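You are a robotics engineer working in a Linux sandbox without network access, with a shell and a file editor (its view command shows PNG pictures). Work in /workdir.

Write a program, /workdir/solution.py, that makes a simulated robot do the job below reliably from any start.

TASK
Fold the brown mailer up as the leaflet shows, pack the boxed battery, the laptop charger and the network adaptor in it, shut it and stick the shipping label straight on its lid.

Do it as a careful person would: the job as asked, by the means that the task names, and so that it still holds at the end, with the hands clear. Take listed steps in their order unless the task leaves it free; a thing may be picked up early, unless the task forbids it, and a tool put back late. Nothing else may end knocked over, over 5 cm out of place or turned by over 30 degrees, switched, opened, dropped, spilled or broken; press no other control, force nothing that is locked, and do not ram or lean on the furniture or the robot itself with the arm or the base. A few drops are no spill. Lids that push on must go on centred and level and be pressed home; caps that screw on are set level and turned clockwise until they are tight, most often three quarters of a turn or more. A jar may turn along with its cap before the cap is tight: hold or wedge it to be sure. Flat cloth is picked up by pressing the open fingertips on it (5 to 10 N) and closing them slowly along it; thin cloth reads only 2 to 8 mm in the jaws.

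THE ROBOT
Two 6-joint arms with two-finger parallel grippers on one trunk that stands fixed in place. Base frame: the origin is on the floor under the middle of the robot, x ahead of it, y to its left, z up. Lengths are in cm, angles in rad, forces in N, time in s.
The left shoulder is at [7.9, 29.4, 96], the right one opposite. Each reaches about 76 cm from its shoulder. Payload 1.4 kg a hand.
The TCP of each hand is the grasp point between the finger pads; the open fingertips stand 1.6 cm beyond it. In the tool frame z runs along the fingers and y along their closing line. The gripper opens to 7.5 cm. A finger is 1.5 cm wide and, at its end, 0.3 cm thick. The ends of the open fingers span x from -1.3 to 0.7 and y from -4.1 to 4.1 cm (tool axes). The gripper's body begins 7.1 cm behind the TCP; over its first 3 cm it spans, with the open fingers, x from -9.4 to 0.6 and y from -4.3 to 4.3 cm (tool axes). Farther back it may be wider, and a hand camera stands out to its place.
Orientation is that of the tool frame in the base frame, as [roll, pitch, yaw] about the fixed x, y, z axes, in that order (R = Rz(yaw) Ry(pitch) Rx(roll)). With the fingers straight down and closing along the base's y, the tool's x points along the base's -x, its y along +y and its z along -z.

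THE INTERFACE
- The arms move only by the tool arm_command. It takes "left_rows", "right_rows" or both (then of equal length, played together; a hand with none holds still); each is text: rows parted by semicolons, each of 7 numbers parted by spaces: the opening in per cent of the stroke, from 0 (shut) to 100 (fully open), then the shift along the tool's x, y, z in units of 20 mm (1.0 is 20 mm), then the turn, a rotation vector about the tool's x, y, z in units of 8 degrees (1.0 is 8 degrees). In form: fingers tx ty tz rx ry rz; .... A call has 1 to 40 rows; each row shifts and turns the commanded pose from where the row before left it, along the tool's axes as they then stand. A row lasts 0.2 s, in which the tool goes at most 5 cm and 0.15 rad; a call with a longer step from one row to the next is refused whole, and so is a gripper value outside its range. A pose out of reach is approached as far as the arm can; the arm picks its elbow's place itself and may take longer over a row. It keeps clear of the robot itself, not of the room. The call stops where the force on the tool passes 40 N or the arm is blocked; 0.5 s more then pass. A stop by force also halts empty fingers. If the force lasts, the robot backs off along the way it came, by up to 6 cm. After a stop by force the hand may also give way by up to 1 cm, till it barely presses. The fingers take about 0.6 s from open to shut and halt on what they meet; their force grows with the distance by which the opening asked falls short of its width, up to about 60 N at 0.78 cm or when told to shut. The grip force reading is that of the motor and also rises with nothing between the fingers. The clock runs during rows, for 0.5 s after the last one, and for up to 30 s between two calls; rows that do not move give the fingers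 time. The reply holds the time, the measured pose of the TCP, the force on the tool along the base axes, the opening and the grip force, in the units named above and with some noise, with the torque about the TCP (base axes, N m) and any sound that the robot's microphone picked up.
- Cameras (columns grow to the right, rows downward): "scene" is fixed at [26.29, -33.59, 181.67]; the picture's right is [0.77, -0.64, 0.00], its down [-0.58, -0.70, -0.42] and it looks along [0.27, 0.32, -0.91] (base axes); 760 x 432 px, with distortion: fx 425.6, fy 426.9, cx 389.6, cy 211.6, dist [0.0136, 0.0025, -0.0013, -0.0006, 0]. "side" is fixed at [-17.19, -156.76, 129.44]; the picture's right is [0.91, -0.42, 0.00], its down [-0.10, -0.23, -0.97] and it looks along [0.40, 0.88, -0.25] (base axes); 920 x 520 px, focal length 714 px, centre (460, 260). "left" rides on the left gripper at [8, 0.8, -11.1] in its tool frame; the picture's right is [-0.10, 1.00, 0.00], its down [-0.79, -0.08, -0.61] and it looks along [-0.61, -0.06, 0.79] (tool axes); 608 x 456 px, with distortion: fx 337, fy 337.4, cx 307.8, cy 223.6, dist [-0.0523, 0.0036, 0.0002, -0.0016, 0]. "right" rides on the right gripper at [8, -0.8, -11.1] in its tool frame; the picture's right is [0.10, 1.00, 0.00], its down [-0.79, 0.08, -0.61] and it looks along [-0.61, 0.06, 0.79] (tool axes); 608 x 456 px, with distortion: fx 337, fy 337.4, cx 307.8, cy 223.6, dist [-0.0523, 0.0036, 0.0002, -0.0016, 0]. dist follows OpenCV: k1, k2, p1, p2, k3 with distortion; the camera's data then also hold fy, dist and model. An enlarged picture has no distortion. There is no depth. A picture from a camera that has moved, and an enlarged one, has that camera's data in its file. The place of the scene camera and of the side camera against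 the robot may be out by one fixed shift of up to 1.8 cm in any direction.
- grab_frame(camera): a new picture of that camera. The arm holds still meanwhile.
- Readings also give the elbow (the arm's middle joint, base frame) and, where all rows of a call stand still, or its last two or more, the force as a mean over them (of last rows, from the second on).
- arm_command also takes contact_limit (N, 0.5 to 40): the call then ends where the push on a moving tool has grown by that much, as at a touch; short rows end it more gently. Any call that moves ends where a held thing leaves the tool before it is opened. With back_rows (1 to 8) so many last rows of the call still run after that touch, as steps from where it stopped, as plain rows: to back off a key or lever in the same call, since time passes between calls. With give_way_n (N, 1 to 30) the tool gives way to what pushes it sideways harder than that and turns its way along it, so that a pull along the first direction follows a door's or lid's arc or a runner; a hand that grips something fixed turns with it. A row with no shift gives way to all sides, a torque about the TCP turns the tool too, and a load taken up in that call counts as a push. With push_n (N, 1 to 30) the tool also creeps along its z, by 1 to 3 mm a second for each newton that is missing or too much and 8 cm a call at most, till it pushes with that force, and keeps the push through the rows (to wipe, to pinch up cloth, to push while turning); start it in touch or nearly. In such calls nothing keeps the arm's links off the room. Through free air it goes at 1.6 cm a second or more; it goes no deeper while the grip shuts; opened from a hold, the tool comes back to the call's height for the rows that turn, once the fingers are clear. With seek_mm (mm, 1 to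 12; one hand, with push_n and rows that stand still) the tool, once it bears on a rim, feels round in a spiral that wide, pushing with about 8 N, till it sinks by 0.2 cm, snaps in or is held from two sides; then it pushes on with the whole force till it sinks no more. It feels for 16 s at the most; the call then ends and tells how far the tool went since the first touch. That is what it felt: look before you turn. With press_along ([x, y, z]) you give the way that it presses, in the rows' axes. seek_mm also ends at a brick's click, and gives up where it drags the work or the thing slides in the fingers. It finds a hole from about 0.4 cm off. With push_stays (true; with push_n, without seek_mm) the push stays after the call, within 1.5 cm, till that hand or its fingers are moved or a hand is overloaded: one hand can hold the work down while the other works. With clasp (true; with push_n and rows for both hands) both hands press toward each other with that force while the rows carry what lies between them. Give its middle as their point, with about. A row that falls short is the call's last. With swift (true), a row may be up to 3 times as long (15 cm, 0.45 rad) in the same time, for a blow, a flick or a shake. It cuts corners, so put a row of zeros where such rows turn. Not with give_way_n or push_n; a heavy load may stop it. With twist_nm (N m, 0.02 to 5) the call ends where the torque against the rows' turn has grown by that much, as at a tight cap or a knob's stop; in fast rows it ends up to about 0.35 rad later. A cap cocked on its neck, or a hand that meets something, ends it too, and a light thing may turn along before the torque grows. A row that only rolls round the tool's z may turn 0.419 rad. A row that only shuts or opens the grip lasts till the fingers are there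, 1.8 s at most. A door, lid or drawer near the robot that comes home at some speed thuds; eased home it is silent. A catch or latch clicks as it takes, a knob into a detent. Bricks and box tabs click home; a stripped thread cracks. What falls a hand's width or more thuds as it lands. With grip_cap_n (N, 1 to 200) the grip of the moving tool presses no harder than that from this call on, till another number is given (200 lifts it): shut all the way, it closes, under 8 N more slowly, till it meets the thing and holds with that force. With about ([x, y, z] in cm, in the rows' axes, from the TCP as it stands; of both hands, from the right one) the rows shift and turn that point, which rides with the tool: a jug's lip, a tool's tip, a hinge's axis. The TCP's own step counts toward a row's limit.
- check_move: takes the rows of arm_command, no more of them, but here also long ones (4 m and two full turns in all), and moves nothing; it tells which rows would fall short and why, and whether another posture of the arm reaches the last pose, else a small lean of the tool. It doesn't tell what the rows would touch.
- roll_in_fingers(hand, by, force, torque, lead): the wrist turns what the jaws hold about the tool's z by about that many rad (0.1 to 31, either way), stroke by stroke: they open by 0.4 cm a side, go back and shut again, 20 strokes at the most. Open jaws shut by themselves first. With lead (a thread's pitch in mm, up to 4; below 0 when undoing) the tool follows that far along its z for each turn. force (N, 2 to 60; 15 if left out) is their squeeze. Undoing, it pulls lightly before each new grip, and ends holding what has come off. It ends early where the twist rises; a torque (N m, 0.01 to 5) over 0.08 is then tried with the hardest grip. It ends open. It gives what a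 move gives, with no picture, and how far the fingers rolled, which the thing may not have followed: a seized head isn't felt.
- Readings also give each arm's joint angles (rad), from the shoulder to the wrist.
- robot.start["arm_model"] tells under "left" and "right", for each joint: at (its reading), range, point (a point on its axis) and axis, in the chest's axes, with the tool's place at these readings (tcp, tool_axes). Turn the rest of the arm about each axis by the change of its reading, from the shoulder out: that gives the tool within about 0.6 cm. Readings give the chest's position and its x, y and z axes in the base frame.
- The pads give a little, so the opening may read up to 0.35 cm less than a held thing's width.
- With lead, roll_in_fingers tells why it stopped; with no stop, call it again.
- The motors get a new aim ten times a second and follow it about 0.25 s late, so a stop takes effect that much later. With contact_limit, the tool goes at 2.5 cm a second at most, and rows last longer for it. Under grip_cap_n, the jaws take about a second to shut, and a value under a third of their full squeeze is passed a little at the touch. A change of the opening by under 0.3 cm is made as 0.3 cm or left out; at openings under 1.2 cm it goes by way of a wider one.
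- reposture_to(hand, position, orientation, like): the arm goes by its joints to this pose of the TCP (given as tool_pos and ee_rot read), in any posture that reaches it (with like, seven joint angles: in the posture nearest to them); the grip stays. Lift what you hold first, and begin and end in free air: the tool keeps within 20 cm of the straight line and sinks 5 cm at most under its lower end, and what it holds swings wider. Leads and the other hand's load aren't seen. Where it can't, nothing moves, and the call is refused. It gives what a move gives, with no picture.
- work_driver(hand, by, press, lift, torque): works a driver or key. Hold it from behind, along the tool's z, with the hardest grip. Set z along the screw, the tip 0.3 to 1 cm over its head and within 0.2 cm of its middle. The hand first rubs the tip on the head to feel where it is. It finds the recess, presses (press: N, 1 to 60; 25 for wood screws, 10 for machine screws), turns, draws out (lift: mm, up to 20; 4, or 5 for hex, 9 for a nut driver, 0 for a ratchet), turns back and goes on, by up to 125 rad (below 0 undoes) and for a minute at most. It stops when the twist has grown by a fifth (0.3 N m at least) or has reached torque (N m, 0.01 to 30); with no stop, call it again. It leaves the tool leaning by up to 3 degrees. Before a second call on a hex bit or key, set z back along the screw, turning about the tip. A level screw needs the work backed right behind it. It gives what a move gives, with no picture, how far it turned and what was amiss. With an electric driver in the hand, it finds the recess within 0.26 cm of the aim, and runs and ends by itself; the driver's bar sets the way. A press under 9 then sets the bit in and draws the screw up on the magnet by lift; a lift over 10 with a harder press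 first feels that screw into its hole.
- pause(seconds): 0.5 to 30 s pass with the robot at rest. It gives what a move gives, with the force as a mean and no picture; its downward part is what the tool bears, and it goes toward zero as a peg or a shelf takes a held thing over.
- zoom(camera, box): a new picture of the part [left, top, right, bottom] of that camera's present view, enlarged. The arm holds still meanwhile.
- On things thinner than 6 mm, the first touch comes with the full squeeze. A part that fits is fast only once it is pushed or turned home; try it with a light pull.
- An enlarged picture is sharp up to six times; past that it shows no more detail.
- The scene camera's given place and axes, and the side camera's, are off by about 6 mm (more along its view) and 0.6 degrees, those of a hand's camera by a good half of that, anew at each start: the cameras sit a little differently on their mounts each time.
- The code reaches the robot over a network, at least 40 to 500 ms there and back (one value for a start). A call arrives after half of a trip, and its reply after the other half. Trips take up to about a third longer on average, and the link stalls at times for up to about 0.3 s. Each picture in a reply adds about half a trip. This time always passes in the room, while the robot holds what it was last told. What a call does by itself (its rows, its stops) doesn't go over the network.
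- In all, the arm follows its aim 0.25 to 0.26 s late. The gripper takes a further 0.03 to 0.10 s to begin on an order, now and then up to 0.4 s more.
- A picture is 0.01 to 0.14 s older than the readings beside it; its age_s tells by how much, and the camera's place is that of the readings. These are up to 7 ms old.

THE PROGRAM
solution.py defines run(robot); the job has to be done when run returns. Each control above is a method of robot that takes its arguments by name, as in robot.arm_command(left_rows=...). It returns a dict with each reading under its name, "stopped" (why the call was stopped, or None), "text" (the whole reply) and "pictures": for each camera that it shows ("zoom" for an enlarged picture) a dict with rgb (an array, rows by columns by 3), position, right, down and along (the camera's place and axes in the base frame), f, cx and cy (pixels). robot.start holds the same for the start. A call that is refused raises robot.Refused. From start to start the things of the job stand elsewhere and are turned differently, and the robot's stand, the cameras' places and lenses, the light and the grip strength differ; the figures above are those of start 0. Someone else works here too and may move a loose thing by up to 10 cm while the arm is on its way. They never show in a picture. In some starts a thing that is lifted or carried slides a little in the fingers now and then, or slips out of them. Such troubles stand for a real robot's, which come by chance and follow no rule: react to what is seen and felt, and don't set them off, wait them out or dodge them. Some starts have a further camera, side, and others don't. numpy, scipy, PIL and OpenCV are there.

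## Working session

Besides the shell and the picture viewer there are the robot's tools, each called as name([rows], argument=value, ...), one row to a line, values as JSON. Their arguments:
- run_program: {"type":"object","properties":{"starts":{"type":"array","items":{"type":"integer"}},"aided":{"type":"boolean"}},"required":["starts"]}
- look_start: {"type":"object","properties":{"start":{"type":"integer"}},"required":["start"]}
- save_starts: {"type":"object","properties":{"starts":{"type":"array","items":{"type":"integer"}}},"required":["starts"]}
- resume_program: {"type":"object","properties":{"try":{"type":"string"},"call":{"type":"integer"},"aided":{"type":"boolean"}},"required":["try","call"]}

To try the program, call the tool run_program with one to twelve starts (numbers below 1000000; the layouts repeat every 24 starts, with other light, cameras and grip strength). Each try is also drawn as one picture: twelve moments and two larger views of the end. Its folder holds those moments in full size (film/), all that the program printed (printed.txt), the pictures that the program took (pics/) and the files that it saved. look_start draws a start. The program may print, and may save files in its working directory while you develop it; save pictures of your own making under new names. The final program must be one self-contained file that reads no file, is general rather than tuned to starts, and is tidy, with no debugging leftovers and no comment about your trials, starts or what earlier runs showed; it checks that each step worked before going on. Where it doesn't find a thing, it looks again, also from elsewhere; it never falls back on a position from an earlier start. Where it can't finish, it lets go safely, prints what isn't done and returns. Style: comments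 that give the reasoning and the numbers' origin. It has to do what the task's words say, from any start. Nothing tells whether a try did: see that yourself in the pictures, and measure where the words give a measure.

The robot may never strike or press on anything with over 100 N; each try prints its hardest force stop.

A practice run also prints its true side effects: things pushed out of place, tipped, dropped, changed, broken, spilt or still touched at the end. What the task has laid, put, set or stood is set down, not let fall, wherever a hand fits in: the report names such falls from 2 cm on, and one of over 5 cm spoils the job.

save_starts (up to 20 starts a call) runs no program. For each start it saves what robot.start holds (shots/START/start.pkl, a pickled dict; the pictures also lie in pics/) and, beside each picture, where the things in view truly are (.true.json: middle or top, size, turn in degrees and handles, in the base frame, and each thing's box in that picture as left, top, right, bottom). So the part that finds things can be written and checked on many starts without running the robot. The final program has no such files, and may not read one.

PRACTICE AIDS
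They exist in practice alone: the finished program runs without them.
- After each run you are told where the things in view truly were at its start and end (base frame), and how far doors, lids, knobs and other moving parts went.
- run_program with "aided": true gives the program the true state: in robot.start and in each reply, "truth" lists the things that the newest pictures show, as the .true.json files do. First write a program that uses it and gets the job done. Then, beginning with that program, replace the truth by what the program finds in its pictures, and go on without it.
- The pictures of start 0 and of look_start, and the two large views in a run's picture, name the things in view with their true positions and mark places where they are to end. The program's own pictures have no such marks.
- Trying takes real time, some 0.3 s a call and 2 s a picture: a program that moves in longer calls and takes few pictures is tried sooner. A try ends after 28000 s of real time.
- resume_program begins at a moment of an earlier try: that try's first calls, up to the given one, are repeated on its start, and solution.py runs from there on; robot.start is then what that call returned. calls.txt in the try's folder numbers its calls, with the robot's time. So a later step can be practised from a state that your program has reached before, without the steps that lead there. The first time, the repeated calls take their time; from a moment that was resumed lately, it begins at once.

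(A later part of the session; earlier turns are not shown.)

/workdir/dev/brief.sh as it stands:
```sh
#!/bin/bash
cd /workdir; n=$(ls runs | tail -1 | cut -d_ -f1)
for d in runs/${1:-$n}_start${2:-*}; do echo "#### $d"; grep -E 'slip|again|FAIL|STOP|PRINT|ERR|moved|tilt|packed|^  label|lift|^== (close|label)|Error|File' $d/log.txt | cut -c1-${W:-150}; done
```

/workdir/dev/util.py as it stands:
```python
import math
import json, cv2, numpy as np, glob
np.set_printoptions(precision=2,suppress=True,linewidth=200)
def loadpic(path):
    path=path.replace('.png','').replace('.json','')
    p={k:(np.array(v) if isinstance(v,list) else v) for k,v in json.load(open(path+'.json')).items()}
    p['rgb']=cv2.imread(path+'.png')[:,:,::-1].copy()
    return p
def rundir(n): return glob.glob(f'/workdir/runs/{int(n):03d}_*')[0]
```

View /workdir/pics/sheet.png

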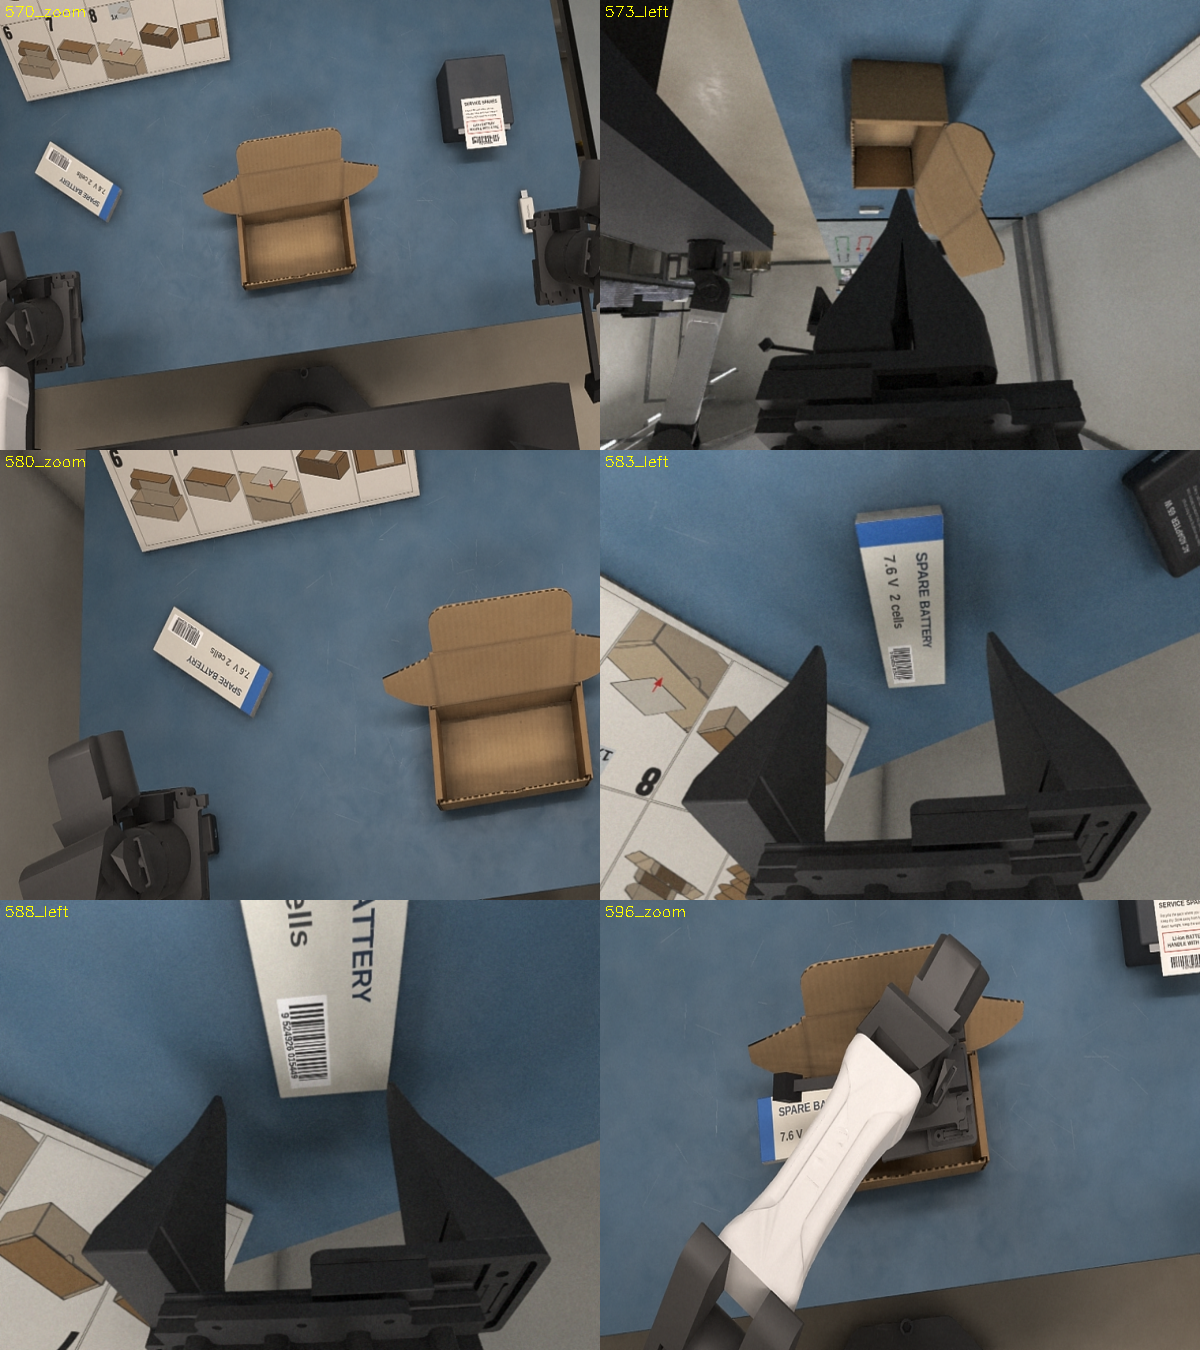

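```bash
cd /workdir; cat src/28_vision*; grep -n "def audit_item" -A22 exp/*.py | head -50; ls runs/*/load_*.pkl | wc -l; ls runs/*/pick_*.pkl | wc -l; cat dev/insdata.py | head -40; cat dev/py; ls dev
```

```text
# ---------------------------------------------------------------------------
# Pictures
# ---------------------------------------------------------------------------
TABLE_COLOUR = np.array([86, 112, 130], np.float32)


class View:
    """An undistorted picture with its camera's pose T (x right, y down, z along).
    Its maps are +1 where a pixel surely shows that stuff, -1 where it surely doesn't, and 0 where it can't tell."""

    def __init__(self, picture, tints):
        u, _, vt = np.linalg.svd(np.column_stack([picture["right"], picture["down"], picture["along"]]))
        self.T = pose(u @ vt, picture["position"])
        self.f = np.array([picture["f"], picture.get("fy", picture["f"])], float)
        self.c = np.array([picture["cx"], picture["cy"]], float) - 0.5
        rgb = np.asarray(picture["rgb"], np.float32)
        self.size = np.array(rgb.shape[1::-1])
        K = np.array([[self.f[0], 0, self.c[0]], [0, self.f[1], self.c[1]], [0, 0, 1]])
        dist = np.array(picture.get("dist", np.zeros(5)), float)
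        maps = cv2.initUndistortRectifyMap(K, dist, None, K, rgb.shape[1::-1], cv2.CV_32FC1)
        rgb = cv2.GaussianBlur(cv2.remap(rgb, *maps, cv2.INTER_LINEAR, borderMode=cv2.BORDER_REPLICATE), (0, 0), 0.7)
        # The blue table top is the grey card that takes out each camera's brightness and colour cast.
        # It is the bluest tenth of most pictures; the list of tints keeps what that was in this camera's others.
        blueness = rgb[..., 2] / (rgb[..., 0] + 4)
        tints.append(np.percentile(blueness, 92))
        blue = blueness > 0.81 * np.median(tints)
        if blue.mean() > 0.02:
            rgb *= TABLE_COLOUR / np.median(rgb[blue], 0)
        self.bright = rgb.mean(-1)
        self.slopes = [cv2.Sobel(np.log(self.bright + 15), cv2.CV_32F, *way, scale=1 / 8) for way in ((1, 0), (0, 1))]
        # Warmth is 0.2 or more on cardboard, up to 0.13 on the floor, 0 on white and black,
        # -0.2 on the table and -0.45 on the battery's blue end.
        warm = (rgb[..., 0] - rgb[..., 2]) / (rgb[..., 0] + rgb[..., 2] + 20)
        grey = (0.105 - abs(warm)) / 0.045
        white = np.minimum(grey, (self.bright - 110) / 30)
        stuff = {"card": warm / 0.16, "brown": (warm - 0.155) / 0.04, "table": (0.11 - abs(warm + 0.21)) / 0.05,
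                 "white": white, "battery": np.maximum(white, (-0.31 - warm) / 0.05),
                 "dark": np.minimum(grey, (125 - self.bright) / 30)}
        stuff["thing"] = -np.maximum(stuff["brown"], stuff["table"])
        self.maps = {name: np.clip(m, -1, 1) for name, m in stuff.items()}
        # Print, and the blur between the battery's white and its blue, would pass for edges.
        for name in ("thing", "battery"):
            self.maps[name] = cv2.morphologyEx(self.maps[name], cv2.MORPH_CLOSE, np.ones((5, 5)))
        self.clear = np.ones_like(warm)

    def project(self, points, T=None):
        P = apply(inv(self.T if T is None else T), points)
        return P[..., :2] / np.maximum(P[..., 2:], 0.5) * self.f + self.c

    def rays(self, pixels):
        n = (pixels - self.c) / self.f
        return np.column_stack([n, np.ones(len(n))]) @ self.T[:3, :3].T

    def scale(self, point):
        """Pixels to a centimetre at that point."""
        return self.f[0] / max(apply(inv(self.T), point)[2], 5.0)

    def hide(self, balls):
        for (*centre, radius), depth in zip(balls, apply(inv(self.T), balls[:, :3])[:, 2]):
            if depth > radius + 2:
                u, v = np.clip(self.project(centre), -4000, 4000)
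                cv2.circle(self.clear, (round(u), round(v)), math.ceil(radius * self.f[0] / depth), 0, -1)

    def read(self, image, pixels):
        """An image's values at some pixels; 0 outside of the picture and where the robot is in the way."""
        pixels = np.float32(np.atleast_2d(pixels[..., 0])), np.float32(np.atleast_2d(pixels[..., 1]))
        return cv2.remap(image, *pixels, cv2.INTER_LINEAR) * cv2.remap(self.clear, *pixels, cv2.INTER_NEAREST)

    def plan(self, stuff, z, centre, half, fineness):
        """A map laid on the level z, seen from above: rows run along x and columns along y."""
        steps = np.arange(-round(half * fineness), round(half * fineness) + 1) / fineness
        grid = np.stack(np.broadcast_arrays(centre[0] + steps[:, None], centre[1] + steps, z), -1)
        return self.read(self.maps[stuff], self.project(grid))

    def outline(self, parts):
        """Points where the parts stand out against their background: each one's part, its place on that part,
        its pixel and the outward direction there."""
        index = np.concatenate([np.full(len(slab.rims), i) for i, (slab, _) in enumerate(parts)])
        local = np.vstack([slab.rims for slab, _ in parts])
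        pixels = self.project(np.vstack([apply(T, slab.rims) for slab, T in parts]))
        along = self.project(np.vstack([apply(T, slab.rims + 0.05 * np.tile(slab.along, (2, 1))) for slab, T in parts]))
        middles = self.project(np.array([apply(T, slab.corners.mean(0)) for slab, T in parts]))
        out = (along - pixels)[:, ::-1] * (1, -1)
        out *= (np.sign((out * (pixels - middles[index])).sum(1)) / (np.linalg.norm(out, axis=1) + 1e-9))[:, None]
        keep = np.flatnonzero(self.read(self.clear, pixels)[0] > 0.9)
        for beyond in (0.3, 4):
            keep = keep[np.isinf(first_hit(self.T[:3, 3], self.rays(pixels[keep] + out[keep] * beyond), planes_of(parts)))]
        return index[keep], local[keep], pixels[keep], out[keep]

    def sightings(self, parts, stuff, reach):
        """The outline, with each pixel moved to the nearest place (within reach, cm) where the stuff truly ends."""
        index, local, pixels, out = self.outline(parts)
        if not len(index):
            return index, local, pixels, out
        n = math.ceil(reach * self.scale(parts[0][1][:3, 3])) + 5
        steps = np.arange(-n, n + 1)
        lines = self.read(self.maps[stuff], pixels[:, None] + out[:, None] * steps[:, None])
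        windows = np.lib.stride_tricks.sliding_window_view(lines, 10, axis=1)
        ends = ((windows[..., 4] > 0) & (windows[..., 5] <= 0)
                & (windows[..., :5].max(-1) > 0.5) & (windows[..., 5:].min(-1) < -0.5))
        offsets = steps[4:-5] + windows[..., 4] / np.maximum(windows[..., 4] - windows[..., 5], 1e-6)
        offset = np.take_along_axis(offsets, np.where(ends, abs(offsets), 1e9).argmin(1)[:, None], 1)
        keep = ends.any(1)
        return index[keep], local[keep], (pixels + out * offset)[keep], out[keep]

    def misfit(self, sightings, parts, T=None):
        """By how many centimetres the parts miss the sightings."""
        index, local, pixels, out = sightings
        frames = np.array([F for _, F in parts])[index]
        points = np.einsum("nij,nj->ni", frames[:, :3, :3], local) + frames[:, :3, 3]
        return ((self.project(points, T) - pixels) * out).sum(1) / self.scale(parts[0][1][:3, 3])

    def agreement(self, parts, stuff, within=0.2):
        """How many points of the parts' outline the picture confirms, and which share of those in view that is."""
        good = (abs(self.misfit(self.sightings(parts, stuff, within), parts)) < within).sum()
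        return good, good / max(len(self.outline(parts)[0]), 1)

    def shadow(self, parts):
        """1 on the pixels that the parts cover."""
        mask = np.zeros_like(self.clear)
        for slab, T in parts:
            corners = np.clip(self.project(apply(T, slab.corners)), -4000, 4000)
            cv2.fillConvexPoly(mask, cv2.convexHull(np.int32(corners * 8)), 1, shift=3)
        return mask

    def edge_support(self, parts):
        """How many centimetres of the panels' visible edges show as a step in brightness, less those that don't."""
        points = np.vstack([apply(T, slab.rim) for slab, T in parts])
        along = np.vstack([slab.along @ T[:3, :3].T for slab, T in parts])
        inward = np.vstack([np.cross(UP, slab.along) @ T[:3, :3].T for slab, T in parts])
        rays = points - self.T[:3, 3]
        seen = (1 - first_hit(self.T[:3, 3], rays, planes_of(parts))) * np.linalg.norm(rays, axis=1) < 0.7
        pixels = self.project(points[seen])
        across = (self.project(points[seen] + 0.7 * along[seen]) - pixels)[:, ::-1] * (1, -1)
        length = np.linalg.norm(across, axis=1) + 1e-6
        across, scale = across / length[:, None], self.scale(points[0])
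        steps = np.linspace(-0.45, 0.45, 9)
        lines = pixels[:, None] + across[:, None] * steps[:, None] * scale
        slope = abs(sum(self.read(image, lines) * way[:, None] for image, way in zip(self.slopes, across.T)))
        # A change of 6 % from one pixel to the next is well above the grain.
        shows = (np.minimum(slope / 0.06, 1) * (1 - 3 * steps ** 2)).max(1)
        not_card = np.minimum(self.read(self.maps["brown"], self.project((points + 0.6 * inward)[seen]))[0], 0)
        return ((shows - 0.5 + not_card) * self.read(self.clear, pixels)[0] * length).sum() / scale


def fit_outline(views, model, stuff, x, sigma, reaches):
    """Fit the numbers x that place the parts model(x), looking ever more closely for their outline."""
    x = prior = np.array(x, float)
    sigma = np.array(sigma, float)
    for reach in reaches:
        seen = [view.sightings(model(x), stuff, reach) for view in views]

        def residuals(y):
            parts = model(y)
            return np.concatenate([view.misfit(s, parts) for view, s in zip(views, seen)])

        x, spread = adjust(residuals, x, prior, sigma, reach / 5)
    return x, spread


def search(view, patterns, z, centre, half, yaws, fineness):
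    """The level pose, within a square, at which patterns fit best, and how well (up to 1).
    A pattern is a stuff with the outlines that it fills; a border 1 cm wide round them has to be free of it."""
    r = math.ceil((max(np.linalg.norm(o, axis=1).max() for _, outlines in patterns for o in outlines) + 1.5) * fineness)
    plans = [view.plan(stuff, z, centre, half + r / fineness, fineness) for stuff, _ in patterns]
    disc = cv2.getStructuringElement(cv2.MORPH_ELLIPSE, (2 * math.ceil(fineness) + 1,) * 2)
    best = (-np.inf, None)
    for yaw in yaws:
        score = 0
        for plan, (_, outlines) in zip(plans, patterns):
            inside = np.zeros((2 * r + 1, 2 * r + 1), np.float32)
            for outline in outlines:
                corners = outline @ rot(UP * yaw)[:2, :2].T * fineness + r
                cv2.fillConvexPoly(inside, np.int32(corners[:, ::-1] * 16), 1, shift=4)
            border = cv2.dilate(inside, disc) - inside
            score = score + cv2.matchTemplate(plan, inside / inside.sum() - border / border.sum(), cv2.TM_CCORR)
        _, top, _, (j, i) = cv2.minMaxLoc(score / 2 / len(patterns))
        if top > best[0]:
            x, y = np.asarray(centre[:2]) + (np.array([i, j]) - (len(score) - 1) / 2) / fineness
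            best = (top, (x, y, yaw))
    return np.array(best[1]), best[0]
exp/trk.py:19:def audit_item(c,tag,views,name,N,E):
exp/trk.py-20-    T=item_true(name) if TR else E
exp/trk.py-21-    if TR and tag=='load': T=c.B@inv(true_box())@T
exp/trk.py-22-    save(c,tag,views=[dump(v) for v in views],name=name,N=N,T=T,B=c.B,A=dict(c.angles))
exp/trk.py-23-    log('  ',tag,name,len(views),'est',perr(E,N),'true',perr(T,N,180))
exp/trk.py-24-def audit_label(c,views,L,G,x,ag):
exp/trk.py-25-    t=TR.get('shipping label'); save(c,'label',views=[dump(v) for v in views],L=L,G=G,t=t,gauge=DEV['G'],B=c.B,A=dict(c.angles),Bt=true_box() if TR else c.B)
exp/trk.py-26-    log('  held',x*(1,1,1,57.3,57.3,57.3),[int(a[0]) for a in ag],*([apply(inv(L)@c.B@inv(true_box())@DEV['G'],t['centre']),'yaw %.1f'%(t['yaw']-TR['brown mailer']['yaw']-math.degrees(yaw_of(inv(c.B)@L))),t['tilt']] if t else []))
140
374
from util import *; from lib import *; import pickle,glob
def view_of(v):
    p=dict(v['pic']); p['rgb']=cv2.imdecode(p['rgb'],1); w=View(p,[]); w.rgb=p['rgb']; w.T=v['T']; w.cam=v['cam']
    w.clear=np.unpackbits(v['clear'])[:w.bright.size].reshape(w.bright.shape).astype(np.float32); return w
def files(*pats): return [f for a in pats for f in sorted(glob.glob('/workdir/runs/%s.pkl'%a))]
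def load(f):
    d=pickle.load(open(f,'rb')); d['V']=[view_of(v) for v in d.get('views',[d.get('view')])]; return d
def draw(view,parts,col=(0,255,0),im=None):
    im=view.rgb.copy() if im is None else im
    for slab,T in parts: cv2.polylines(im,[np.int32(view.project(apply(T,np.column_stack([slab.outline,np.zeros(len(slab.outline))])))*16)],True,col,1,cv2.LINE_AA,4)
    return im
def sheet(ims,W=520,n=3):
    ims=[cv2.resize(i,(W,W*3//4),interpolation=cv2.INTER_AREA) for i in ims]; ims+=[ims[0]*0]*(-len(ims)%n)
    cv2.imwrite('/workdir/pics/sheet.png',np.vstack([np.hstack(ims[i:i+n]) for i in range(0,len(ims),n)])[...,::-1])
#!/bin/bash
OMP_NUM_THREADS=1 OPENBLAS_NUM_THREADS=1 PYTHONPATH=/workdir/dev:$PYTHONPATH exec python3 "$@"
b
brief.sh
cal6.pkl
calfit.py
calmodel.py
calsave.py
dry.py
e1.py
ed.py
grid.py
hand.py
ins.py
insdata.py
kin0.py
lab.sh
last
last.sh
layouts.py
lib.py
log
names.py
opt.py
ov.py
p1.py
plan.py
probe.py
py
rect.py
sheet.py
slides.py
state.py
stiff.py
t1.py
t2.py
t3.py
t4.py
t5.py
t6.py
tops.py
trk_eval.py
util.py
x.sh
```

```bash
cd /workdir; W=170 dev/brief.sh 172 | grep -vE "^ +[0-9]+ slipped|^   slip$" | cut -c1-170 | awk '/172_start105/{skip=1} /####/&&!/172_start105/{skip=0} !skip' | head -150
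```

```text
#### runs/172_start100
PRINT Still to do: fold in the right back ear.
   again the charger is not between the fingers
   again the end wall is not between the fingers
PRINT Still to do: lock the left wall.
PRINT Still to do: pack the battery.
  see 569 ERR -0.4 0.5 0.3 
   again stopped in row 3 (left hand): the held thing left the tool; the commanded pose is now the measured one
  see 597 ERR -0.5 0.5 0.3 
PRINT Still to do: pack the charger.
  see 624 ERR -0.4 0.5 0.3 
  see 651 ERR -0.5 0.5 0.4 
  packed b [0.1 0.2 1.1] y0 t0 c [-2.3  0.   3.1] y0 t0 a [5.1 0.6 2.8] y89 t0
  see 659 moved -0.2 1.2 1.0 
  see 724 ERR -0.9 0.2 -0.0 b89 l1
  see 756 moved -1.2 0.1 -0.8 ERR -0.9 0.3 -0.5 f89
== close n783 t1827 p156 cpu90 38.2 0.3 -90 
     lift 8 6 -2.9
  label [ 1.4 -0.6  7.4] 1.0 3 [7.2 7.6]
== label n826 t1942 p163 cpu93 38.5 0.3 -90 
#### runs/172_start101
   again stopped in row 3 (left hand): the held thing left the tool; the commanded pose is now the measured one
   again the end wall is not between the fingers
PRINT Still to do: lock the left wall.
PRINT Still to do: pack the battery.
  packed b [-0.2  0.4  1.1] y-1 t0 c [-2.7 -0.   3.1] y0 t0 a [5.2 0.5 2.8] y-90 t0
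== close n755 t1819 p144 cpu82 38.3 2.1 -92 
     lift 8 6 -3.6
  label [1.1 0.  7.4] 1.0 3 [7.2 7.6]
== label n797 t1939 p151 cpu85 38.4 2.5 -91 
#### runs/172_start104
  see 95 moved 0.1 -1.4 -11.1 
PRINT Still to do: fold in the left back ear.
   again the end wall is not between the fingers
PRINT Still to do: lock the left wall.
  see 561 moved -0.7 1.1 0.7 b92 ro89
  packed b [-0.1 -0.1  1.1] y1 t0 c [-2.8  0.2  3.1] y0 t0 a [5.3 0.5 2.8] y-90 t0
== close n820 t2003 p165 cpu89 36.8 0.7 -88 
   again the right hand can't reach its work
     lift 8 6 -2.9
  label [ 1.5 -0.3  7.4] 1.0 3 [7.2 7.6]
== label n874 t2150 p176 cpu94 36.8 0.5 -89 
#### runs/172_start106
   again the front edge slips off the finger
PRINT Still to do: raise the front wall.
   again the end wall is not between the fingers
PRINT Still to do: lock the left wall.
  packed b [-0.4  0.2  1.1] y1 t0 c [-2.6 -0.1  3.1] y1 t0 a [5.3 1.  2.8] y-89 t0
  see 704 moved -0.2 1.2 1.7 
  see 762 ERR -0.3 0.0 -1.8 fl77 rw90/66
== close n834 t2028 p148 cpu99 36.8 0.1 -87 
     lift 8 6 -3.0
  label [ 1.6 -1.   7.4] 3.0 3 [7.2 7.6]
== label n878 t2143 p155 cpu102 36.5 0.2 -87 
#### runs/172_start110
  see 336 moved -1.2 -0.3 0.9 b81 ro43
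  packed b [-0.3  0.1  1.1] y0 t0 c [-2.7 -0.1  3.1] y0 t0 a [5.  0.5 2.8] y-90 t0
  see 661 ERR 0.6 0.3 -0.5 l6 lw59
== close n702 t1824 p138 cpu76 36.3 0.3 -88 
     lift 8 6 -2.5
  label [1.6 0.2 7.4] 1.0 3 [7.2 7.6]
== label n744 t1946 p145 cpu79 36.5 0.2 -89 
#### runs/172_start111
  see 158 moved -1.0 1.0 0.6 
  see 282 moved -1.4 0.9 0.7 
  see 399 moved -1.8 0.2 1.3 
  packed b [-0.2 -0.   1.1] y0 t0 c [-2.9  0.4  3.1] y0 t0 a [5.3 0.6 2.8] y-90 t0
  see 714 ERR -0.6 0.3 -0.9 fl84/77 rw70
== close n786 t1830 p164 cpu88 35.5 6.6 -84 
     lift 8 6 -2.9
  label [ 1.8 -0.5  7.4] 2.0 3 [7.2 7.6]
== label n837 t1971 p172 cpu92 40.8 0.5 -90 
#### runs/172_start116
PRINT Still to do: fold in the right back ear.
  see 343 moved -1.3 -0.7 0.3 b79 ro42
  packed b [-0.2  0.5  1.1] y0 t0 c [-2.5  0.4  3.1] y-1 t0 a [5.2 0.9 2.8] y89 t0
PRINT Still to do: shut the lid.
== close n732 t1628 p143 cpu83 36.1 0.4 -89 
     lift 8 6 -2.5
  see 774 ERR -0.2 -0.1 -1.9 
  label [ 1.4 -0.8  7.4] 2.0 3 [7.2 7.6]
== label n776 t1745 p150 cpu87 36.1 0.4 -92 
#### runs/172_start96
   again a finger has come down on the battery
   again the end wall is not between the fingers
PRINT Still to do: lock the left wall.
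  packed b [-0.   0.4  1.1] y1 t0 c [-2.6  0.1  3.1] y0 t0 a [5.2 0.9 2.8] y-90 t0
== close n756 t1831 p146 cpu86 38.2 0.5 -90 
     lift 8 6 -3.5
  label [ 1.4 -0.6  7.4] 1.0 3 [7.2 7.6]
== label n797 t1943 p153 cpu89 38.3 0.5 -90 
#### runs/172_start97
  see 97 moved 0.8 1.1 -2.1 
   again the adaptor is not between the fingers
  see 363 moved -1.1 -0.6 -0.5 b77 ro43
PRINT Still to do: pack the adaptor.
  packed b [0.2 0.1 1.1] y1 t0 c [-2.5 -0.5  3.1] y0 t0 a [ 5.5 -0.7  2.8] y-90 t0
  see 641 moved -0.2 1.2 2.1 
== close n766 t1656 p155 cpu81 37.3 0.2 -87 
     lift 8 6 -0.9
     lift 14 6 -4.6
  label [1.6 0.1 7.4] 1.0 3 [7.2 7.6]
== label n812 t1775 p162 cpu85 37.3 0.2 -86 
#### runs/172_start98
  see 375 ERR 0.2 0.4 1.8 b80 lo45
  packed b [-0.3 -0.2  1.1] y0 t0 c [-2.3  0.1  3.1] y0 t0 a [5.  0.6 2.8] y-90 t0
  see 571 moved -0.5 1.5 1.3 
  see 574 moved -0.6 1.1 1.0 
== close n702 t1567 p142 cpu76 38.3 0.8 -90 
     lift 8 6 -4.9
  label [ 1.2 -0.5  7.4] 2.0 3 [7.2 7.6]
== label n744 t1682 p149 cpu79 38.4 0.5 -90 
#### runs/172_start99
  see 300 moved -1.3 -1.0 0.6 b77 ro42
  see 361 ERR 0.2 0.2 -1.8 b88 lo91
PRINT Still to do: pack the adaptor.
  packed b [-0.2  0.1  1.1] y1 t0 c [-2.   0.8  3.1] y-1 t0 a [5.2 0.5 2.8] y-89 t0
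== close n648 t1606 p122 cpu76 38.2 2.4 -92 
     lift 8 6 -2.5
  label [ 1.5 -0.4  7.4] 1.0 3 [7.2 7.6]
== label n690 t1724 p129 cpu78 38.4 2.1 -92 
```

```bash
cd /workdir; for s in 96 100 101 104 106; do echo "## $s"; grep -n -B6 -A8 "end wall is not" runs/172_start$s/log.txt | cut -c1-190; done; grep -c "end wall is not" runs/1[5-6]*/log.txt | grep -v ":0"
```

```text
## 96
54-    apex l [ 9.6 -2.2 13.3] lag [ 0.1  0.2 -0.1] F [-1.  0. -1.] w0.00
55-  see 394 b77 lo45
56-    apex l [ 8.6  3.9 19.6] lag [ 0.1 -0.1  0.2] F [ 1. -1.  0.] w0.00 | -0.3 -0.0 0.2  f89 b93 l3 lfe91 rfe92 lbe86 rbe94 lo43 ro43
57-    up l [ 9.1  0.6 13.3] lag [ 0.1  0.2 -0.2] F [-2.  1. -1.] w0.00 | -0.3 -0.0 0.2  f88 b87 lfe91 rfe92 lbe90 rbe94 lo90 ro43 lt8 li7
58-    rolled l [9.1 1.6 6. ] lag [-0.1  0.8  0.5] F [-0.  2. -3.] w7.49 | -0.3 -0.0 0.2  f88 b86 lfe91 rfe92 lbe89 rbe94 lo87 ro43 lt88 li12
59-    shut l [9.5 2.6 3. ] lag [ 0.4 -0.1 -0.5] F [-0.  2. -3.] w2.27 | -0.3 -0.0 0.2  f88 b86 lfe90 rfe92 lbe90 rbe94 lo90 ro43 lt96 li66
60:   again the end wall is not between the fingers
61-  see 426 f81 b84 l3 lt-1/55 li-0/38
62-  see 435 b84 lo59/51 lt44/55 li44/38
63-PRINT Still to do: lock the left wall.
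64-    rolled l [6.7 1.4 7.3] lag [ 0.6  0.1 -0.3] F [-2.  0. -0.] w7.49 | 0.1 0.0 -0.3  f89 b83 lfe90 rfe92 lbe90 rbe94 lo90 ro43 lt55 li38
65-    shut l [9.3 2.3 2.7] lag [ 0.6  0.2 -0.1] F [ 1.  1. -1.] w1.93 | 0.1 0.0 -0.3  f88 b83 lfe89 rfe92 lbe89 rbe94 lo89 ro43 lt81 li88
66-    shut l [9.4 2.5 2.3] lag [ 0.6  0.  -0.4] F [ 0.  2. -3.] w1.61 | 0.1 0.0 -0.3  f88 b83 lfe90 rfe92 lbe90 rbe94 lo90 ro43 lt72 li101
67-    shut l [9.8 2.5 2.3] lag [ 0.2  0.  -0.4] F [-0.  2. -3.] w0.88 | 0.1 0.0 -0.3  f88 b83 lfe90 rfe92 lbe90 rbe94 lo90 ro43 lt68 li112
68-    456 heard: click
## 100
59-  see 394 b77 lo45
60-    apex l [ 8.7  4.  19.3] lag [ 0.  -0.2  0.5] F [ 1. -2.  1.] w0.00 | -0.1 -0.3 -0.2  f89 b93 l3 fl-5 lfe91 rfe84 lbe84 rbe100 lo44 ro43
61-    up l [ 9.2  0.5 13.2] lag [ 0.   0.3 -0.1] F [-3.  1. -1.] w0.00 | -0.1 -0.3 -0.2  f88 b86 lfe91 rfe84 lbe90 rbe100 lo90 ro43 lt8 li7
62-    rolled l [9.3 1.4 5.8] lag [-0.3  1.   0.7] F [ 0.  1. -3.] w7.47 | -0.1 -0.3 -0.2  f88 b86 lfe91 rfe84 lbe89 rbe100 lo86 ro43 lt94 li12
63-    shut l [9.6 2.5 3.2] lag [ 0.4 -0.  -0.6] F [-0.  3. -5.] w2.18 | -0.1 -0.3 -1.2  f88 b86 lfe91 rfe83 lbe90 rbe99 lo90 ro43 lt90 li75
64-    shut l [9.5 2.7 2.5] lag [ 0.5 -0.2 -0.5] F [ 0.  1. -3.] w2.27 | -0.1 -0.3 -1.2  f88 b86 lfe90 rfe83 lbe90 rbe99 lo90 ro43 lt86 li79
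65:   again the end wall is not between the fingers
66-  see 429 f81 b85 l2 lt-1/54 li-1/47
67-  see 438 b86 lo60/51 lt48/54 li48
68-PRINT Still to do: lock the left wall.
69-    rolled l [6.5 1.3 7.2] lag [ 0.7  0.2 -0.2] F [-1. -1.  1.] w7.51 | 0.4 0.2 -0.7  f88 b84 lfe90 rfe83 lbe90 rbe99 lo90 ro42 lt54 li47
70-    shut l [9.7 1.9 2.6] lag [ 0.3  0.6 -0.1] F [ 0.  2. -3.] w0.90 | 0.5 0.2 -0.7  f88 b84 lfe90 rfe83 lbe90 rbe99 lo90 ro42 lt70 li110
71-    451 heard: click
72-    locked 5 l [9.8 2.  1.9] lag [0.2 0.5 0.3] F [ 1.  1. -4.] w1.01 | 0.5 0.2 -0.7  f88 b88 lfe89 rfe83 lbe89 rbe99 lo90 ro42 lt82 li98
73-  see 465 b89 lo89
## 101
61-  see 390 b78 lo45
62-    apex l [ 8.9  3.9 19.4] lag [-0.2 -0.1  0.3] F [-0. -1.  0.] w0.00 | -0.2 -0.3 -0.4  f89 b93 lfe88 rfe85 lbe88 rbe95 lo44 ro42
63-    up l [ 9.2  0.8 13.1] lag [ 0.  0. -0.] F [-2.  1. -1.] w0.00 | -0.2 -0.3 -0.4  f89 b85 lfe90 rfe85 lbe90 rbe95 lo90 ro42 lt9 li8
64-    rolled l [9.4 1.7 5.8] lag [-0.4  0.8  0.7] F [ 0.  1. -3.] w7.50 | -0.2 -0.3 -0.4  f89 b85 lfe89 rfe85 lbe89 rbe95 lo87 ro42 lt93 li11
65-    shut l [9.7 2.6 3.4] lag [ 0.3 -0.1 -0.8] F [-1.  3. -6.] w2.13 | -0.2 -0.3 -0.4  f89 b86 lfe90 rfe85 lbe90 rbe95 lo90 ro42 lt88 li76
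66-    shut l [9.6 2.7 2.6] lag [ 0.4 -0.2 -0.7] F [-0.  3. -4.] w2.30 | -0.2 -0.3 -0.4  f89 b85 lfe90 rfe85 lbe90 rbe95 lo90 ro42 lt87 li78
67:   again the end wall is not between the fingers
68-  see 425 f81 b85 l2 lt-0/54 li0/48
69-  see 434 b84 lo57/51 lt49 li49
70-PRINT Still to do: lock the left wall.
71-    rolled l [6.7 1.3 7.3] lag [ 0.5  0.2 -0.3] F [-2.  1. -1.] w7.50 | 0.2 -0.0 0.3  f89 b83 lfe90 rfe85 lbe90 rbe95 lo90 ro42 lt54 li48
72-    shut l [9.9 2.2 2.7] lag [ 0.1  0.3 -0.1] F [-0.  2. -3.] w0.88 | 0.3 -0.0 0.3  f88 b83 lfe90 rfe85 lbe90 rbe95 lo90 ro42 lt70 li110
73-    448 heard: click
74-    locked 28 l [10.4  1.5  1.2] lag [-0.4  1.   1. ] F [  1.   5. -24.] w0.94 | 0.2 -0.0 0.3  f88 b88 lfe89 rfe85 lbe89 rbe95 lo90 ro42 lt90 li90
75-  see 462 b89 lo89
## 104
78-    apex l [ 9.1  3.6 20.3] lag [-0.4  0.2 -0.5] F [-4. -0. -3.] w0.00 | -0.1 -0.2 -0.6  f87 b93 l2 lfe81 rfe90 lbe99 rbe92 lo42 ro43
79-    up l [ 9.4  0.9 13.7] lag [-0.1 -0.1 -0.6] F [-7.  3. -5.] w0.00 | -0.1 -0.2 0.4  f87 b85 lfe81 rfe90 lbe99 rbe92 lo90 ro43 lt7 li6
80-    rolled l [9.5 2.1 6.7] lag [-0.4  0.4 -0.2] F [ -4.   7. -12.] w7.51 | -0.1 -0.2 0.4  f87 b85 lfe89 rfe90 lbe99 rbe92 lo88 ro43 lt81 li12
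81-    shut l [9.8 3.1 3.5] lag [ 0.2 -0.6 -0.9] F [-1.  4. -7.] w2.13 | -0.1 -0.2 -0.6  f87 b85 lfe89 rfe90 lbe90 rbe92 lo89 ro43 lt94 li70
82-    shut l [9.8 3.3 3. ] lag [ 0.2 -0.8 -1.1] F [-1.  4. -7.] w2.16 | -0.1 -0.2 -0.6  f87 b85 lfe89 rfe90 lbe89 rbe92 lo90 ro43 lt90 li75
83-    shut l [9.8 3.3 3. ] lag [ 0.2 -0.8 -1.1] F [-1.  4. -7.] w1.84 | -0.1 -0.2 -0.6  f87 b85 lfe90 rfe90 lbe89 rbe92 lo90 ro43 lt79 li91
84:   again the end wall is not between the fingers
85-  see 472 f81 b88 l-2 lt0/54 li0/48
86-  see 481 b88 lo54 lt51 li51
87-PRINT Still to do: lock the left wall.
88-    rolled l [7.2 2.  7.8] lag [-0.  -0.5 -0.8] F [-7.  4. -7.] w7.51 | -0.2 0.0 0.4  f89 b83 lfe90 rfe90 lbe90 rbe92 lo90 ro42 lt54 li48
89-    shut l [10.   3.   3.2] lag [ 0.  -0.5 -0.6] F [-1.  2. -4.] w1.84 | -0.2 0.0 0.4  f89 b84 lfe90 rfe90 lbe90 rbe92 lo90 ro42 lt79 li89
90-    shut l [10.2  3.2  2.9] lag [-0.3 -0.7 -1. ] F [-1.  3. -7.] w1.24 | -0.1 0.0 0.4  f89 b84 lfe90 rfe90 lbe90 rbe92 lo90 ro42 lt69 li111
91-    shut l [10.3  3.2  2.9] lag [-0.4 -0.7 -0.9] F [-2.  3. -7.] w0.89 | -0.1 0.0 0.4  f89 b84 lfe90 rfe90 lbe90 rbe92 lo90 ro42 lt70 li110
92-    501 heard: click
## 106
84-    apex l [ 8.8  3.7 19.4] lag [-0.1  0.   0.4] F [ 0. -1.  1.] w0.00 | -0.1 -0.1 -0.6  f88 b93 l3 lfe91 rfe88 lbe93 rbe88 lo44 ro44
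85-    up l [ 9.2  0.7 13.4] lag [ 0.1  0.1 -0.3] F [-2.  1. -2.] w0.00 | -0.2 -0.1 -0.6  f88 b86 lfe91 rfe88 lbe93 rbe87 lo90 ro44 lt9 li8
86-    rolled l [9.4 1.5 5.9] lag [-0.4  0.9  0.5] F [-1.  2. -4.] w7.47 | -0.2 -0.1 -0.6  f88 b86 lfe91 rfe88 lbe93 rbe87 lo87 ro44 lt91 li11
87-    shut l [9.5 2.4 2.8] lag [ 0.5  0.1 -0.2] F [ 1.  1. -1.] w2.15 | -0.2 -0.1 -0.6  f88 b86 lfe89 rfe88 lbe90 rbe87 lo90 ro44 lt88 li78
88-    shut l [9.5 2.6 2.3] lag [ 0.4 -0.1 -0.4] F [ 0.  1. -2.] w2.07 | -0.2 -0.1 -0.6  f88 b86 lfe90 rfe88 lbe90 rbe87 lo90 ro44 lt80 li88
89-    shut l [9.7 2.6 2.3] lag [ 0.3 -0.1 -0.3] F [ 0.  1. -1.] w1.66 | -0.2 -0.1 -0.6  f88 b86 lfe90 rfe88 lbe90 rbe87 lo90 ro44 lt73 li100
90:   again the end wall is not between the fingers
91-  see 502 f86 b86 l-1 lt1/55 li1/53
92-  see 511 b86 lo56/51 lt56 li55
93-PRINT Still to do: lock the left wall.
94-    rolled l [6.9 1.4 7.2] lag [ 0.3  0.1 -0.2] F [-3.  0. -1.] w7.51 | -0.1 0.2 0.8  f88 b84 lfe90 rfe88 lbe90 rbe87 lo90 ro43 lt55 li53
95-    shut l [10.1  2.3  2.4] lag [-0.1  0.2  0.2] F [-0.  0.  0.] w0.85 | -0.1 0.2 0.8  f88 b84 lfe90 rfe88 lbe90 rbe87 lo90 ro43 lt70 li110
96-    525 heard: click
97-    locked 28 l [10.3  1.6  1.2] lag [-0.4  0.9  1. ] F [  1.   4. -23.] w0.96 | -0.1 0.2 0.8  f88 b88 lfe90 rfe88 lbe90 rbe87 lo90 ro43 lt92 li89
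98-  see 539 b91 lo91
runs/153_start45/log.txt:1
runs/154_start30/log.txt:1
runs/154_start70/log.txt:1
```

```bash
cd /workdir; grep -n "^def \|^class \|^[A-Z_]* = " src/60_fold*; sed -n '/^def raise_end/,$p' src/60_fold* | head -170
```

```text
6:HOLD_BACK_WALL = tool((4.4, 8.7, 0.3), (-47, 2, 94))
7:HOLD_MIDDLE = tool((1, 0, 0.3), (-11, 3, 17))
8:HOLD_INNER_WALL = tool((20.5, 0, 0.3), (-40, 0, 90))
9:FRONT_LEANS = {0: (-16, 35, 90), 90: (-22, 40, 90)}
10:FRONT_UP = Fold("front", "front", (5, -10.5, -0.5), FRONT_LEANS, 26)
11:BEFORE_FRONT = tool((5, -13.8, 0.5), (-16, 16, 90))
12:FRONT_OVER = Fold("front", "front", (-4, -10.9, -0.5), {20: (-16, 22, 90), 90: FRONT_LEANS[90]}, 24)
14:BACK_UP = Fold("back", "flap", (8.7, 24.5, -0.9), {12: (-42, 34, -15), 60: (-62, 22, -15), 100: (-55, 5, -15)},
18:WALK = ((-5, 6, 101), (14, 6, 101), (14, 8, 78), (-15, 10, 78), (-15, 12, 100))
21:def at_front_edge(angle, lean=WALK[0], radius=17.02):
27:def across_front(pitch, y=-4.62, push=(0, 0, 0)):
33:def bend_front(hand):
55:def crack(hand):
82:def under_front(angle, front):
89:def hold_flat(hand):
96:def raise_front(cell, hand, count):
129:def behind_lid(back, lid, panel, point, lean, moment, drag=0.0):
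135:BACK_OVER = [behind_lid(*row) for row in (
139:BACK_EASED = [behind_lid(*row) for row in (
144:def get_behind_lid(cell, hand):
152:def overbend_back(cell, hand):
164:def overbend_front(cell, hand):
177:def wall_needs(side):
184:def fold_walls(cell):
198:END_PARTS = ("outer", "top", "inner", "front ear", "back ear")
199:WAY_OFF = {"front": (1, -0.5, 6), "lid": (9.5, 0, 1.5)}
202:def on_front_wall(angle):
206:def on_lid(lid, back=89):
212:def lid_needs(side):
216:def pinch(hand, panel="front", angle=88):
236:def unpinch(cell):
245:def ear_fold(wall, angle=88):
250:def fold_ear(cell, hand, wall, count):
265:def ear_needs(side, wall):
271:def fold_in_ears(cell):
279:def behind_end_wall(outer, roll, y, lean=(-52, 20, -8), force=0.0, opening=0):
287:def rolling(outer, roll, force=0.0):
294:def raise_end_wall(cell, hand, count):
313:def straighten_back(cell, hand):
322:def astride_end_wall(angle, reach, push=(0, 0, 0), opening=None, tx=0):
330:def below_end_wall(outer, force=0.0):
337:def roll_end_wall(cell, hand):
354:def lock_end_wall(cell, hand, count):
395:def end_needs(side):
400:def raise_end(cell, hand):
406:def roll_end(cell, hand):
def raise_end_wall(cell, hand, count):
    """The holding hand lifts the whole mailer a little, so that a finger gets under the flat wall."""
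    holder, under = hand.other, behind_end_wall(0, 0, -2)[0]
    pinch(holder)
    hand.go(shifted(under, (4, 0, 3)), 0, margin=1.5)
    hand.move([shifted(under, X * 4)], 8)
    held = holder.aim
    holder.move([held, shifted(held, UP * (4.6 + count))], 6)
    hand.move([under], 10)
    holder.move([held, (held, -15 * UP)], 5)
    say(hand, "under")
    hand.move([behind_end_wall(a, 0, -2, force=1.3) for a in range(5, 96, 10)], 8)
    cell.arms.wait(2)
    say(hand, "apex")
    hand.move([behind_end_wall(a, 0, -2) for a in range(85, 24, -10)])
    cell.angles[hand.own("outer")] = 36
    hand.leave((4, 0, 1))


def straighten_back(cell, hand):
    angle = get_behind_lid(cell, hand)
    hand.move(BACK_UP.sweep((angle, 0), (96, 0.6)))
    say(hand, "apex", BACK_UP.tip)
    hand.move(BACK_UP.sweep((96, 0.5), (72, 0)))
    cell.angles["back"] = 84
    hand.leave(X * 10)


def astride_end_wall(angle, reach, push=(0, 0, 0), opening=None, tx=0):
    """One finger outside the upright outer wall, the other on the inner wall, which hangs from its top
    at an angle below level, at some reach from there."""
    x, _, z = np.array([9.63, 0, 7.45]) + rot(-Y * rad(angle)) @ (-reach, 0, 0.15)
    opening = opening or (10.47 - x) / STROKE
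    return one_finger((x, 2.5, z), (tx, 40, 0), opening, -X), push, opening


def below_end_wall(outer, force=0.0):
    """The outer one of the open fingers on the outside of the outer wall."""
    F = panel_frames({"right outer": outer})["right outer"]
    lean = between(outer, (70, 90), ((-52, 28, -8), (-25, 38, 0)))
    return one_finger(apply(F, (15.7, 2, -0.3)), lean, 100, X), F[:3, 2] * force


def roll_end_wall(cell, hand):
    first = max(cell.angles[hand.own("outer")] - 22, 8)
    if cell.angles[hand.own("top")] + cell.angles[hand.own("inner")] < 50:
        hand.go(shifted(rolling(first, 0)[0], (4, 0, 0.5)), 0, margin=1.5)
        hand.move([rolling(a, 0) for a in np.linspace(first, 40, 4)] + [rolling(a, 5, 1.3) for a in range(55, 96, 10)], 10)
        say(hand, "up")
        hand.move([rolling(90, roll, 2.5) for roll in range(10, 101, 10)], 6)
    else:
        # A wall that has sprung open again stands half rolled; pushed by its end, it would jam on the ears.
        hand.go(shifted(below_end_wall(first)[0], (5, 0, 1)), 100, margin=1.5)
        hand.move([below_end_wall(a, a / 30) for a in np.linspace(first, 90, 8)], 6)
    say(hand, "rolled")
    hand.move([astride_end_wall(*row) for row in (
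        (15, 4.5, (0, 0, -3), 80, -10), (25, 4.4, (-1, 0, -4), 67), (45, 4.6, (-2, 0, -4)),
        (58, 5, (-2, 0, -3)), (70, 5, (-1, 0, -2)), (80, 4.9), (90, 4.9))], 3)


def lock_end_wall(cell, hand, count):
    # The ear of a leaning back wall stands so high that it keeps the tab from its slot, and lifting the mailer
    # has let that wall sag. Once one end is locked, it holds the front wall and mostly the back wall too.
    first = cell.angles[hand.other.own("outer")] < 80
    pinch(hand.other, "front" if first or cell.angles["back"] > 84 else "lid", 89)
    if first and (count == 0 or cell.angles["back"] < 83):
        straighten_back(cell, hand)
    cell.arms.clicked = False
    T = astride_end_wall(90, 5.2)[0]
    # A wall that is down but not locked stays where it is by friction.
    if cell.angles[hand.own("outer")] > 80 and cell.angles[hand.own("top")] + cell.angles[hand.own("inner")] > 160:
        hand.go(T @ pose(p=-UP * 9), 40, margin=1.5)
        hand.move([T], 6)
    else:
        roll_end_wall(cell, hand)
    # Right down, the two walls and the ears between them read 0.85 cm. Low fingers have the most leverage for that.
    for _ in range(3):
        hand.set_opening(0, 4)
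        shut = cell.arms.width(hand.side)
        say(hand, "shut")
        if not 1.1 < shut < 2.2:
            break
        hand.move([hand.aim] * 2 + [shifted(T, -0.3 * UP)] * 2, 4, (shut + 0.6) / STROKE)
    if not 0.5 < shut < 1.6 or np.linalg.norm(hand.lag()) > 2:
        raise Trouble("the end wall is not between the fingers")
    # The tab drops into its slot once the wall's top is pressed down (by the palm) and the walls are squeezed.
    hand.move([T] * 3, opening=22)
    snug = (shut + 0.06) / STROKE
    for force, opening in ((5, 22), (5, snug), (28, snug), (28, 22), (28, shut / STROKE), (28, 22),
                           (32, snug), (32, snug - 2)):
        hand.move([(T, wrench(T, -force * UP, np.array([0.3, 0, -7.0])))] * 2, opening=opening)
        if cell.arms.clicked:
            break
    say(hand, "locked %s" % force)
    hand.set_opening(22)
    hand.move([T])
    hand.set_opening(40, 2)
    cell.angles.update({hand.own(part): 90 for part in END_PARTS})
    hand.leave(T[:3, 2] * -9)


def end_needs(side):
    return [(OTHER[side], on_front_wall(88))] + [(side, T) for T in (
        shifted(behind_end_wall(0, 0, -2)[0], X * 4), shifted(rolling(15, 0)[0], X * 4), astride_end_wall(90, 5)[0])]


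def raise_end(cell, hand):
    make_room(cell, end_needs(hand.side), hand.other.side)
    fold_until(cell, "raise the %s wall" % hand.side, {hand.own("outer"): 18}, ["back"],
               lambda n: raise_end_wall(cell, hand, n))


def roll_end(cell, hand):
    def look():
        # A click vouches for the inner wall, which is hard to see.
        inspect(cell, ["back", *map(hand.own, ("outer",) if cell.arms.clicked else ("outer", "top", "inner"))])

    needs = end_needs(hand.side)
    if cell.angles[hand.other.own("outer")] < 80:
        needs += [(hand.side, T) for T in (shifted(BACK_UP.pose(60), X * 7), BACK_UP.pose(96))]
    elif cell.angles["back"] <= 84:
        needs += lid_needs(hand.other.side)
    make_room(cell, needs, hand.other.side)
    until(cell, "lock the %s wall" % hand.side, lambda: cell.arms.clicked and cell.angles[hand.own("outer")] > 80,
          lambda n: lock_end_wall(cell, hand, n), look, 6)
    cell.locked.update({hand.own(part): 90 for part in END_PARTS})
    cell.angles.update(cell.locked)
```

```bash
cd /workdir; grep -n "grip_cap" src/*; for s in 96 97 98 99 100 101 104 105 106 110 111 116; do echo "$s: $(sed -n '1,/== ends/p' runs/172_start$s/log.txt | grep -E '^    grip' | awk '{print $2$3}' | tr '\n' ' ') | $(grep -E '^    shut' runs/172_start$s/log.txt | sed -E 's/^ +shut (.).* w([0-9.]+).*/\1\2/' | tr '\n' ' ')"; done; for r in 153 154 156 157 158 159 160 161 162 163 164 165 166 167 168; do for d in runs/${r}_start*; do [ -f $d/log.txt ] && grep -q "^    shut" $d/log.txt && echo "$d: $(sed -n '1,/== ends/p' $d/log.txt | grep -E '^    grip' | awk '{print $2$3}' | tr '\n' ' ') | $(grep -E '^    shut' $d/log.txt | sed -E 's/^ +shut (.).* w([0-9.]+).*/\1\2/' | tr '\n' ' ')"; done; done; grep -h Setback runs/155_*/printed.txt | sort | uniq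 -c
```

```text
src/53_items.py:156:    arms.set_opening(side, 0, 7, grip_cap_n=GRIP_FORCE)
src/60_fold.py:44:    hand.set_opening(0, 4, grip_cap_n=6)
src/60_fold.py:51:    hand.set_opening(100, 3, grip_cap_n=200)
src/60_fold.py:225:        hand.set_opening(0, 4, grip_cap_n=200)
src/80_label.py:64:    arms.set_opening("right", 0, 5, grip_cap_n=200)
96: adaptorr chargerl  | l2.27 l1.93 l1.61 l0.88 r0.84 
97: batteryl adaptorr adaptorr chargerl  | l2.14 l1.70 l0.89 r1.56 r0.84 
98: chargerl batteryl adaptorr  | l0.86 r0.84 
99:  | l0.86 r0.82 
100: adaptorr chargerl chargerl  | l2.18 l2.27 l0.90 r1.75 r0.86 
101: adaptorr chargerl chargerl  | l2.13 l2.30 l0.88 r1.74 r0.86 
104: chargerl chargerl  | l2.13 l2.16 l1.84 l1.84 l1.24 l0.89 r1.46 r0.84 
105: adaptorr l[ adaptorr  | l0.87 r0.87 
106: chargerl r[ r[ r[ r[ adaptorr batteryl  | l2.15 l2.07 l1.66 l0.85 r1.70 r0.85 
110: adaptorr  | l0.84 r0.84 
111: batteryl chargerl adaptorr  | l0.84 r0.84 
116: batteryl chargerl l[ batteryl  | l1.70 l0.86 r0.84 
runs/153_start26: chargerl adaptorr batteryl  | l0.85 r0.85 
runs/153_start33: adaptorr adaptorr  | l0.86 r0.86 
runs/153_start39: batteryl chargerl adaptorr  | l0.85 r1.55 r0.85 
runs/153_start41: adaptorr chargerl batteryl chargerl  | l0.85 r1.75 r0.85 
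runs/153_start42: chargerl batteryl chargerl batteryl  | l2.09 l1.85 l1.26 r0.87 
runs/153_start44: batteryl chargerl batteryl  | l2.07 l1.72 l0.90 r0.86 
runs/153_start45: batteryl batteryl  | l2.23 l1.48 l1.32 l0.87 r1.60 r0.85 
runs/153_start46: batteryl batteryl batteryl  | l1.41 l0.90 r1.43 r0.85 
runs/153_start47: batteryl chargerl batteryl chargerl  | l0.99 l0.87 r0.87 
runs/154_start24: batteryl adaptorr chargerl  | l0.87 r1.60 r0.84 
runs/154_start25: batteryl adaptorr batteryl  | l1.80 l0.90 r1.68 r0.87 
runs/154_start27: adaptorr  | l0.85 l0.85 r1.67 r0.85 
runs/154_start28: adaptorr chargerl  | l0.89 r1.81 r0.86 
runs/154_start29: adaptorr  | l0.85 r1.69 r0.85 
runs/154_start30: batteryl adaptorr adaptorr chargerl  | l2.35 l1.01 l0.87 r0.84 
runs/154_start40: chargerl adaptorr chargerl  | l1.89 l1.05 l0.86 r0.84 
runs/154_start56: chargerl chargerl chargerl  | l0.86 l0.84 l0.84 r0.84 
runs/154_start59: batteryl chargerl  | l1.93 l1.33 l0.85 r0.85 
runs/154_start63: batteryl chargerl adaptorr batteryl chargerl  | l2.02 l1.20 l0.88 r0.87 
runs/154_start67: chargerl adaptorr adaptorr  | l0.85 r0.85 
runs/154_start70: batteryl chargerl chargerl batteryl chargerl batteryl  | l2.33 l1.25 l0.85 r0.85 
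      1 Setback: a finger has come down on the battery.
      1 Setback: stopped in row 3 (left hand): the held thing left the tool; the commanded pose is now the measured one.
      1 Setback: stopped in row 4 (left hand): the held thing left the tool; the commanded pose is now the measured one.
      1 Setback: stopped in row 6 (left hand): the held thing left the tool; the commanded pose is now the measured one.
      1 Setback: stopped in row 9 (left hand): the held thing left the tool; the commanded pose is now the measured one.
      1 Setback: the adaptor is not between the fingers.
     16 Setback: the battery is not where it was.
      2 Setback: the blank did not show well enough to calibrate.
      3 Setback: the end wall is not between the fingers.
      4 Setback: the front edge slips off the finger.
      2 Setback: the left hand can't reach its work.
      2 Setback: the lid is not between the fingers.
      1 Setback: the right hand can't reach its work.
```

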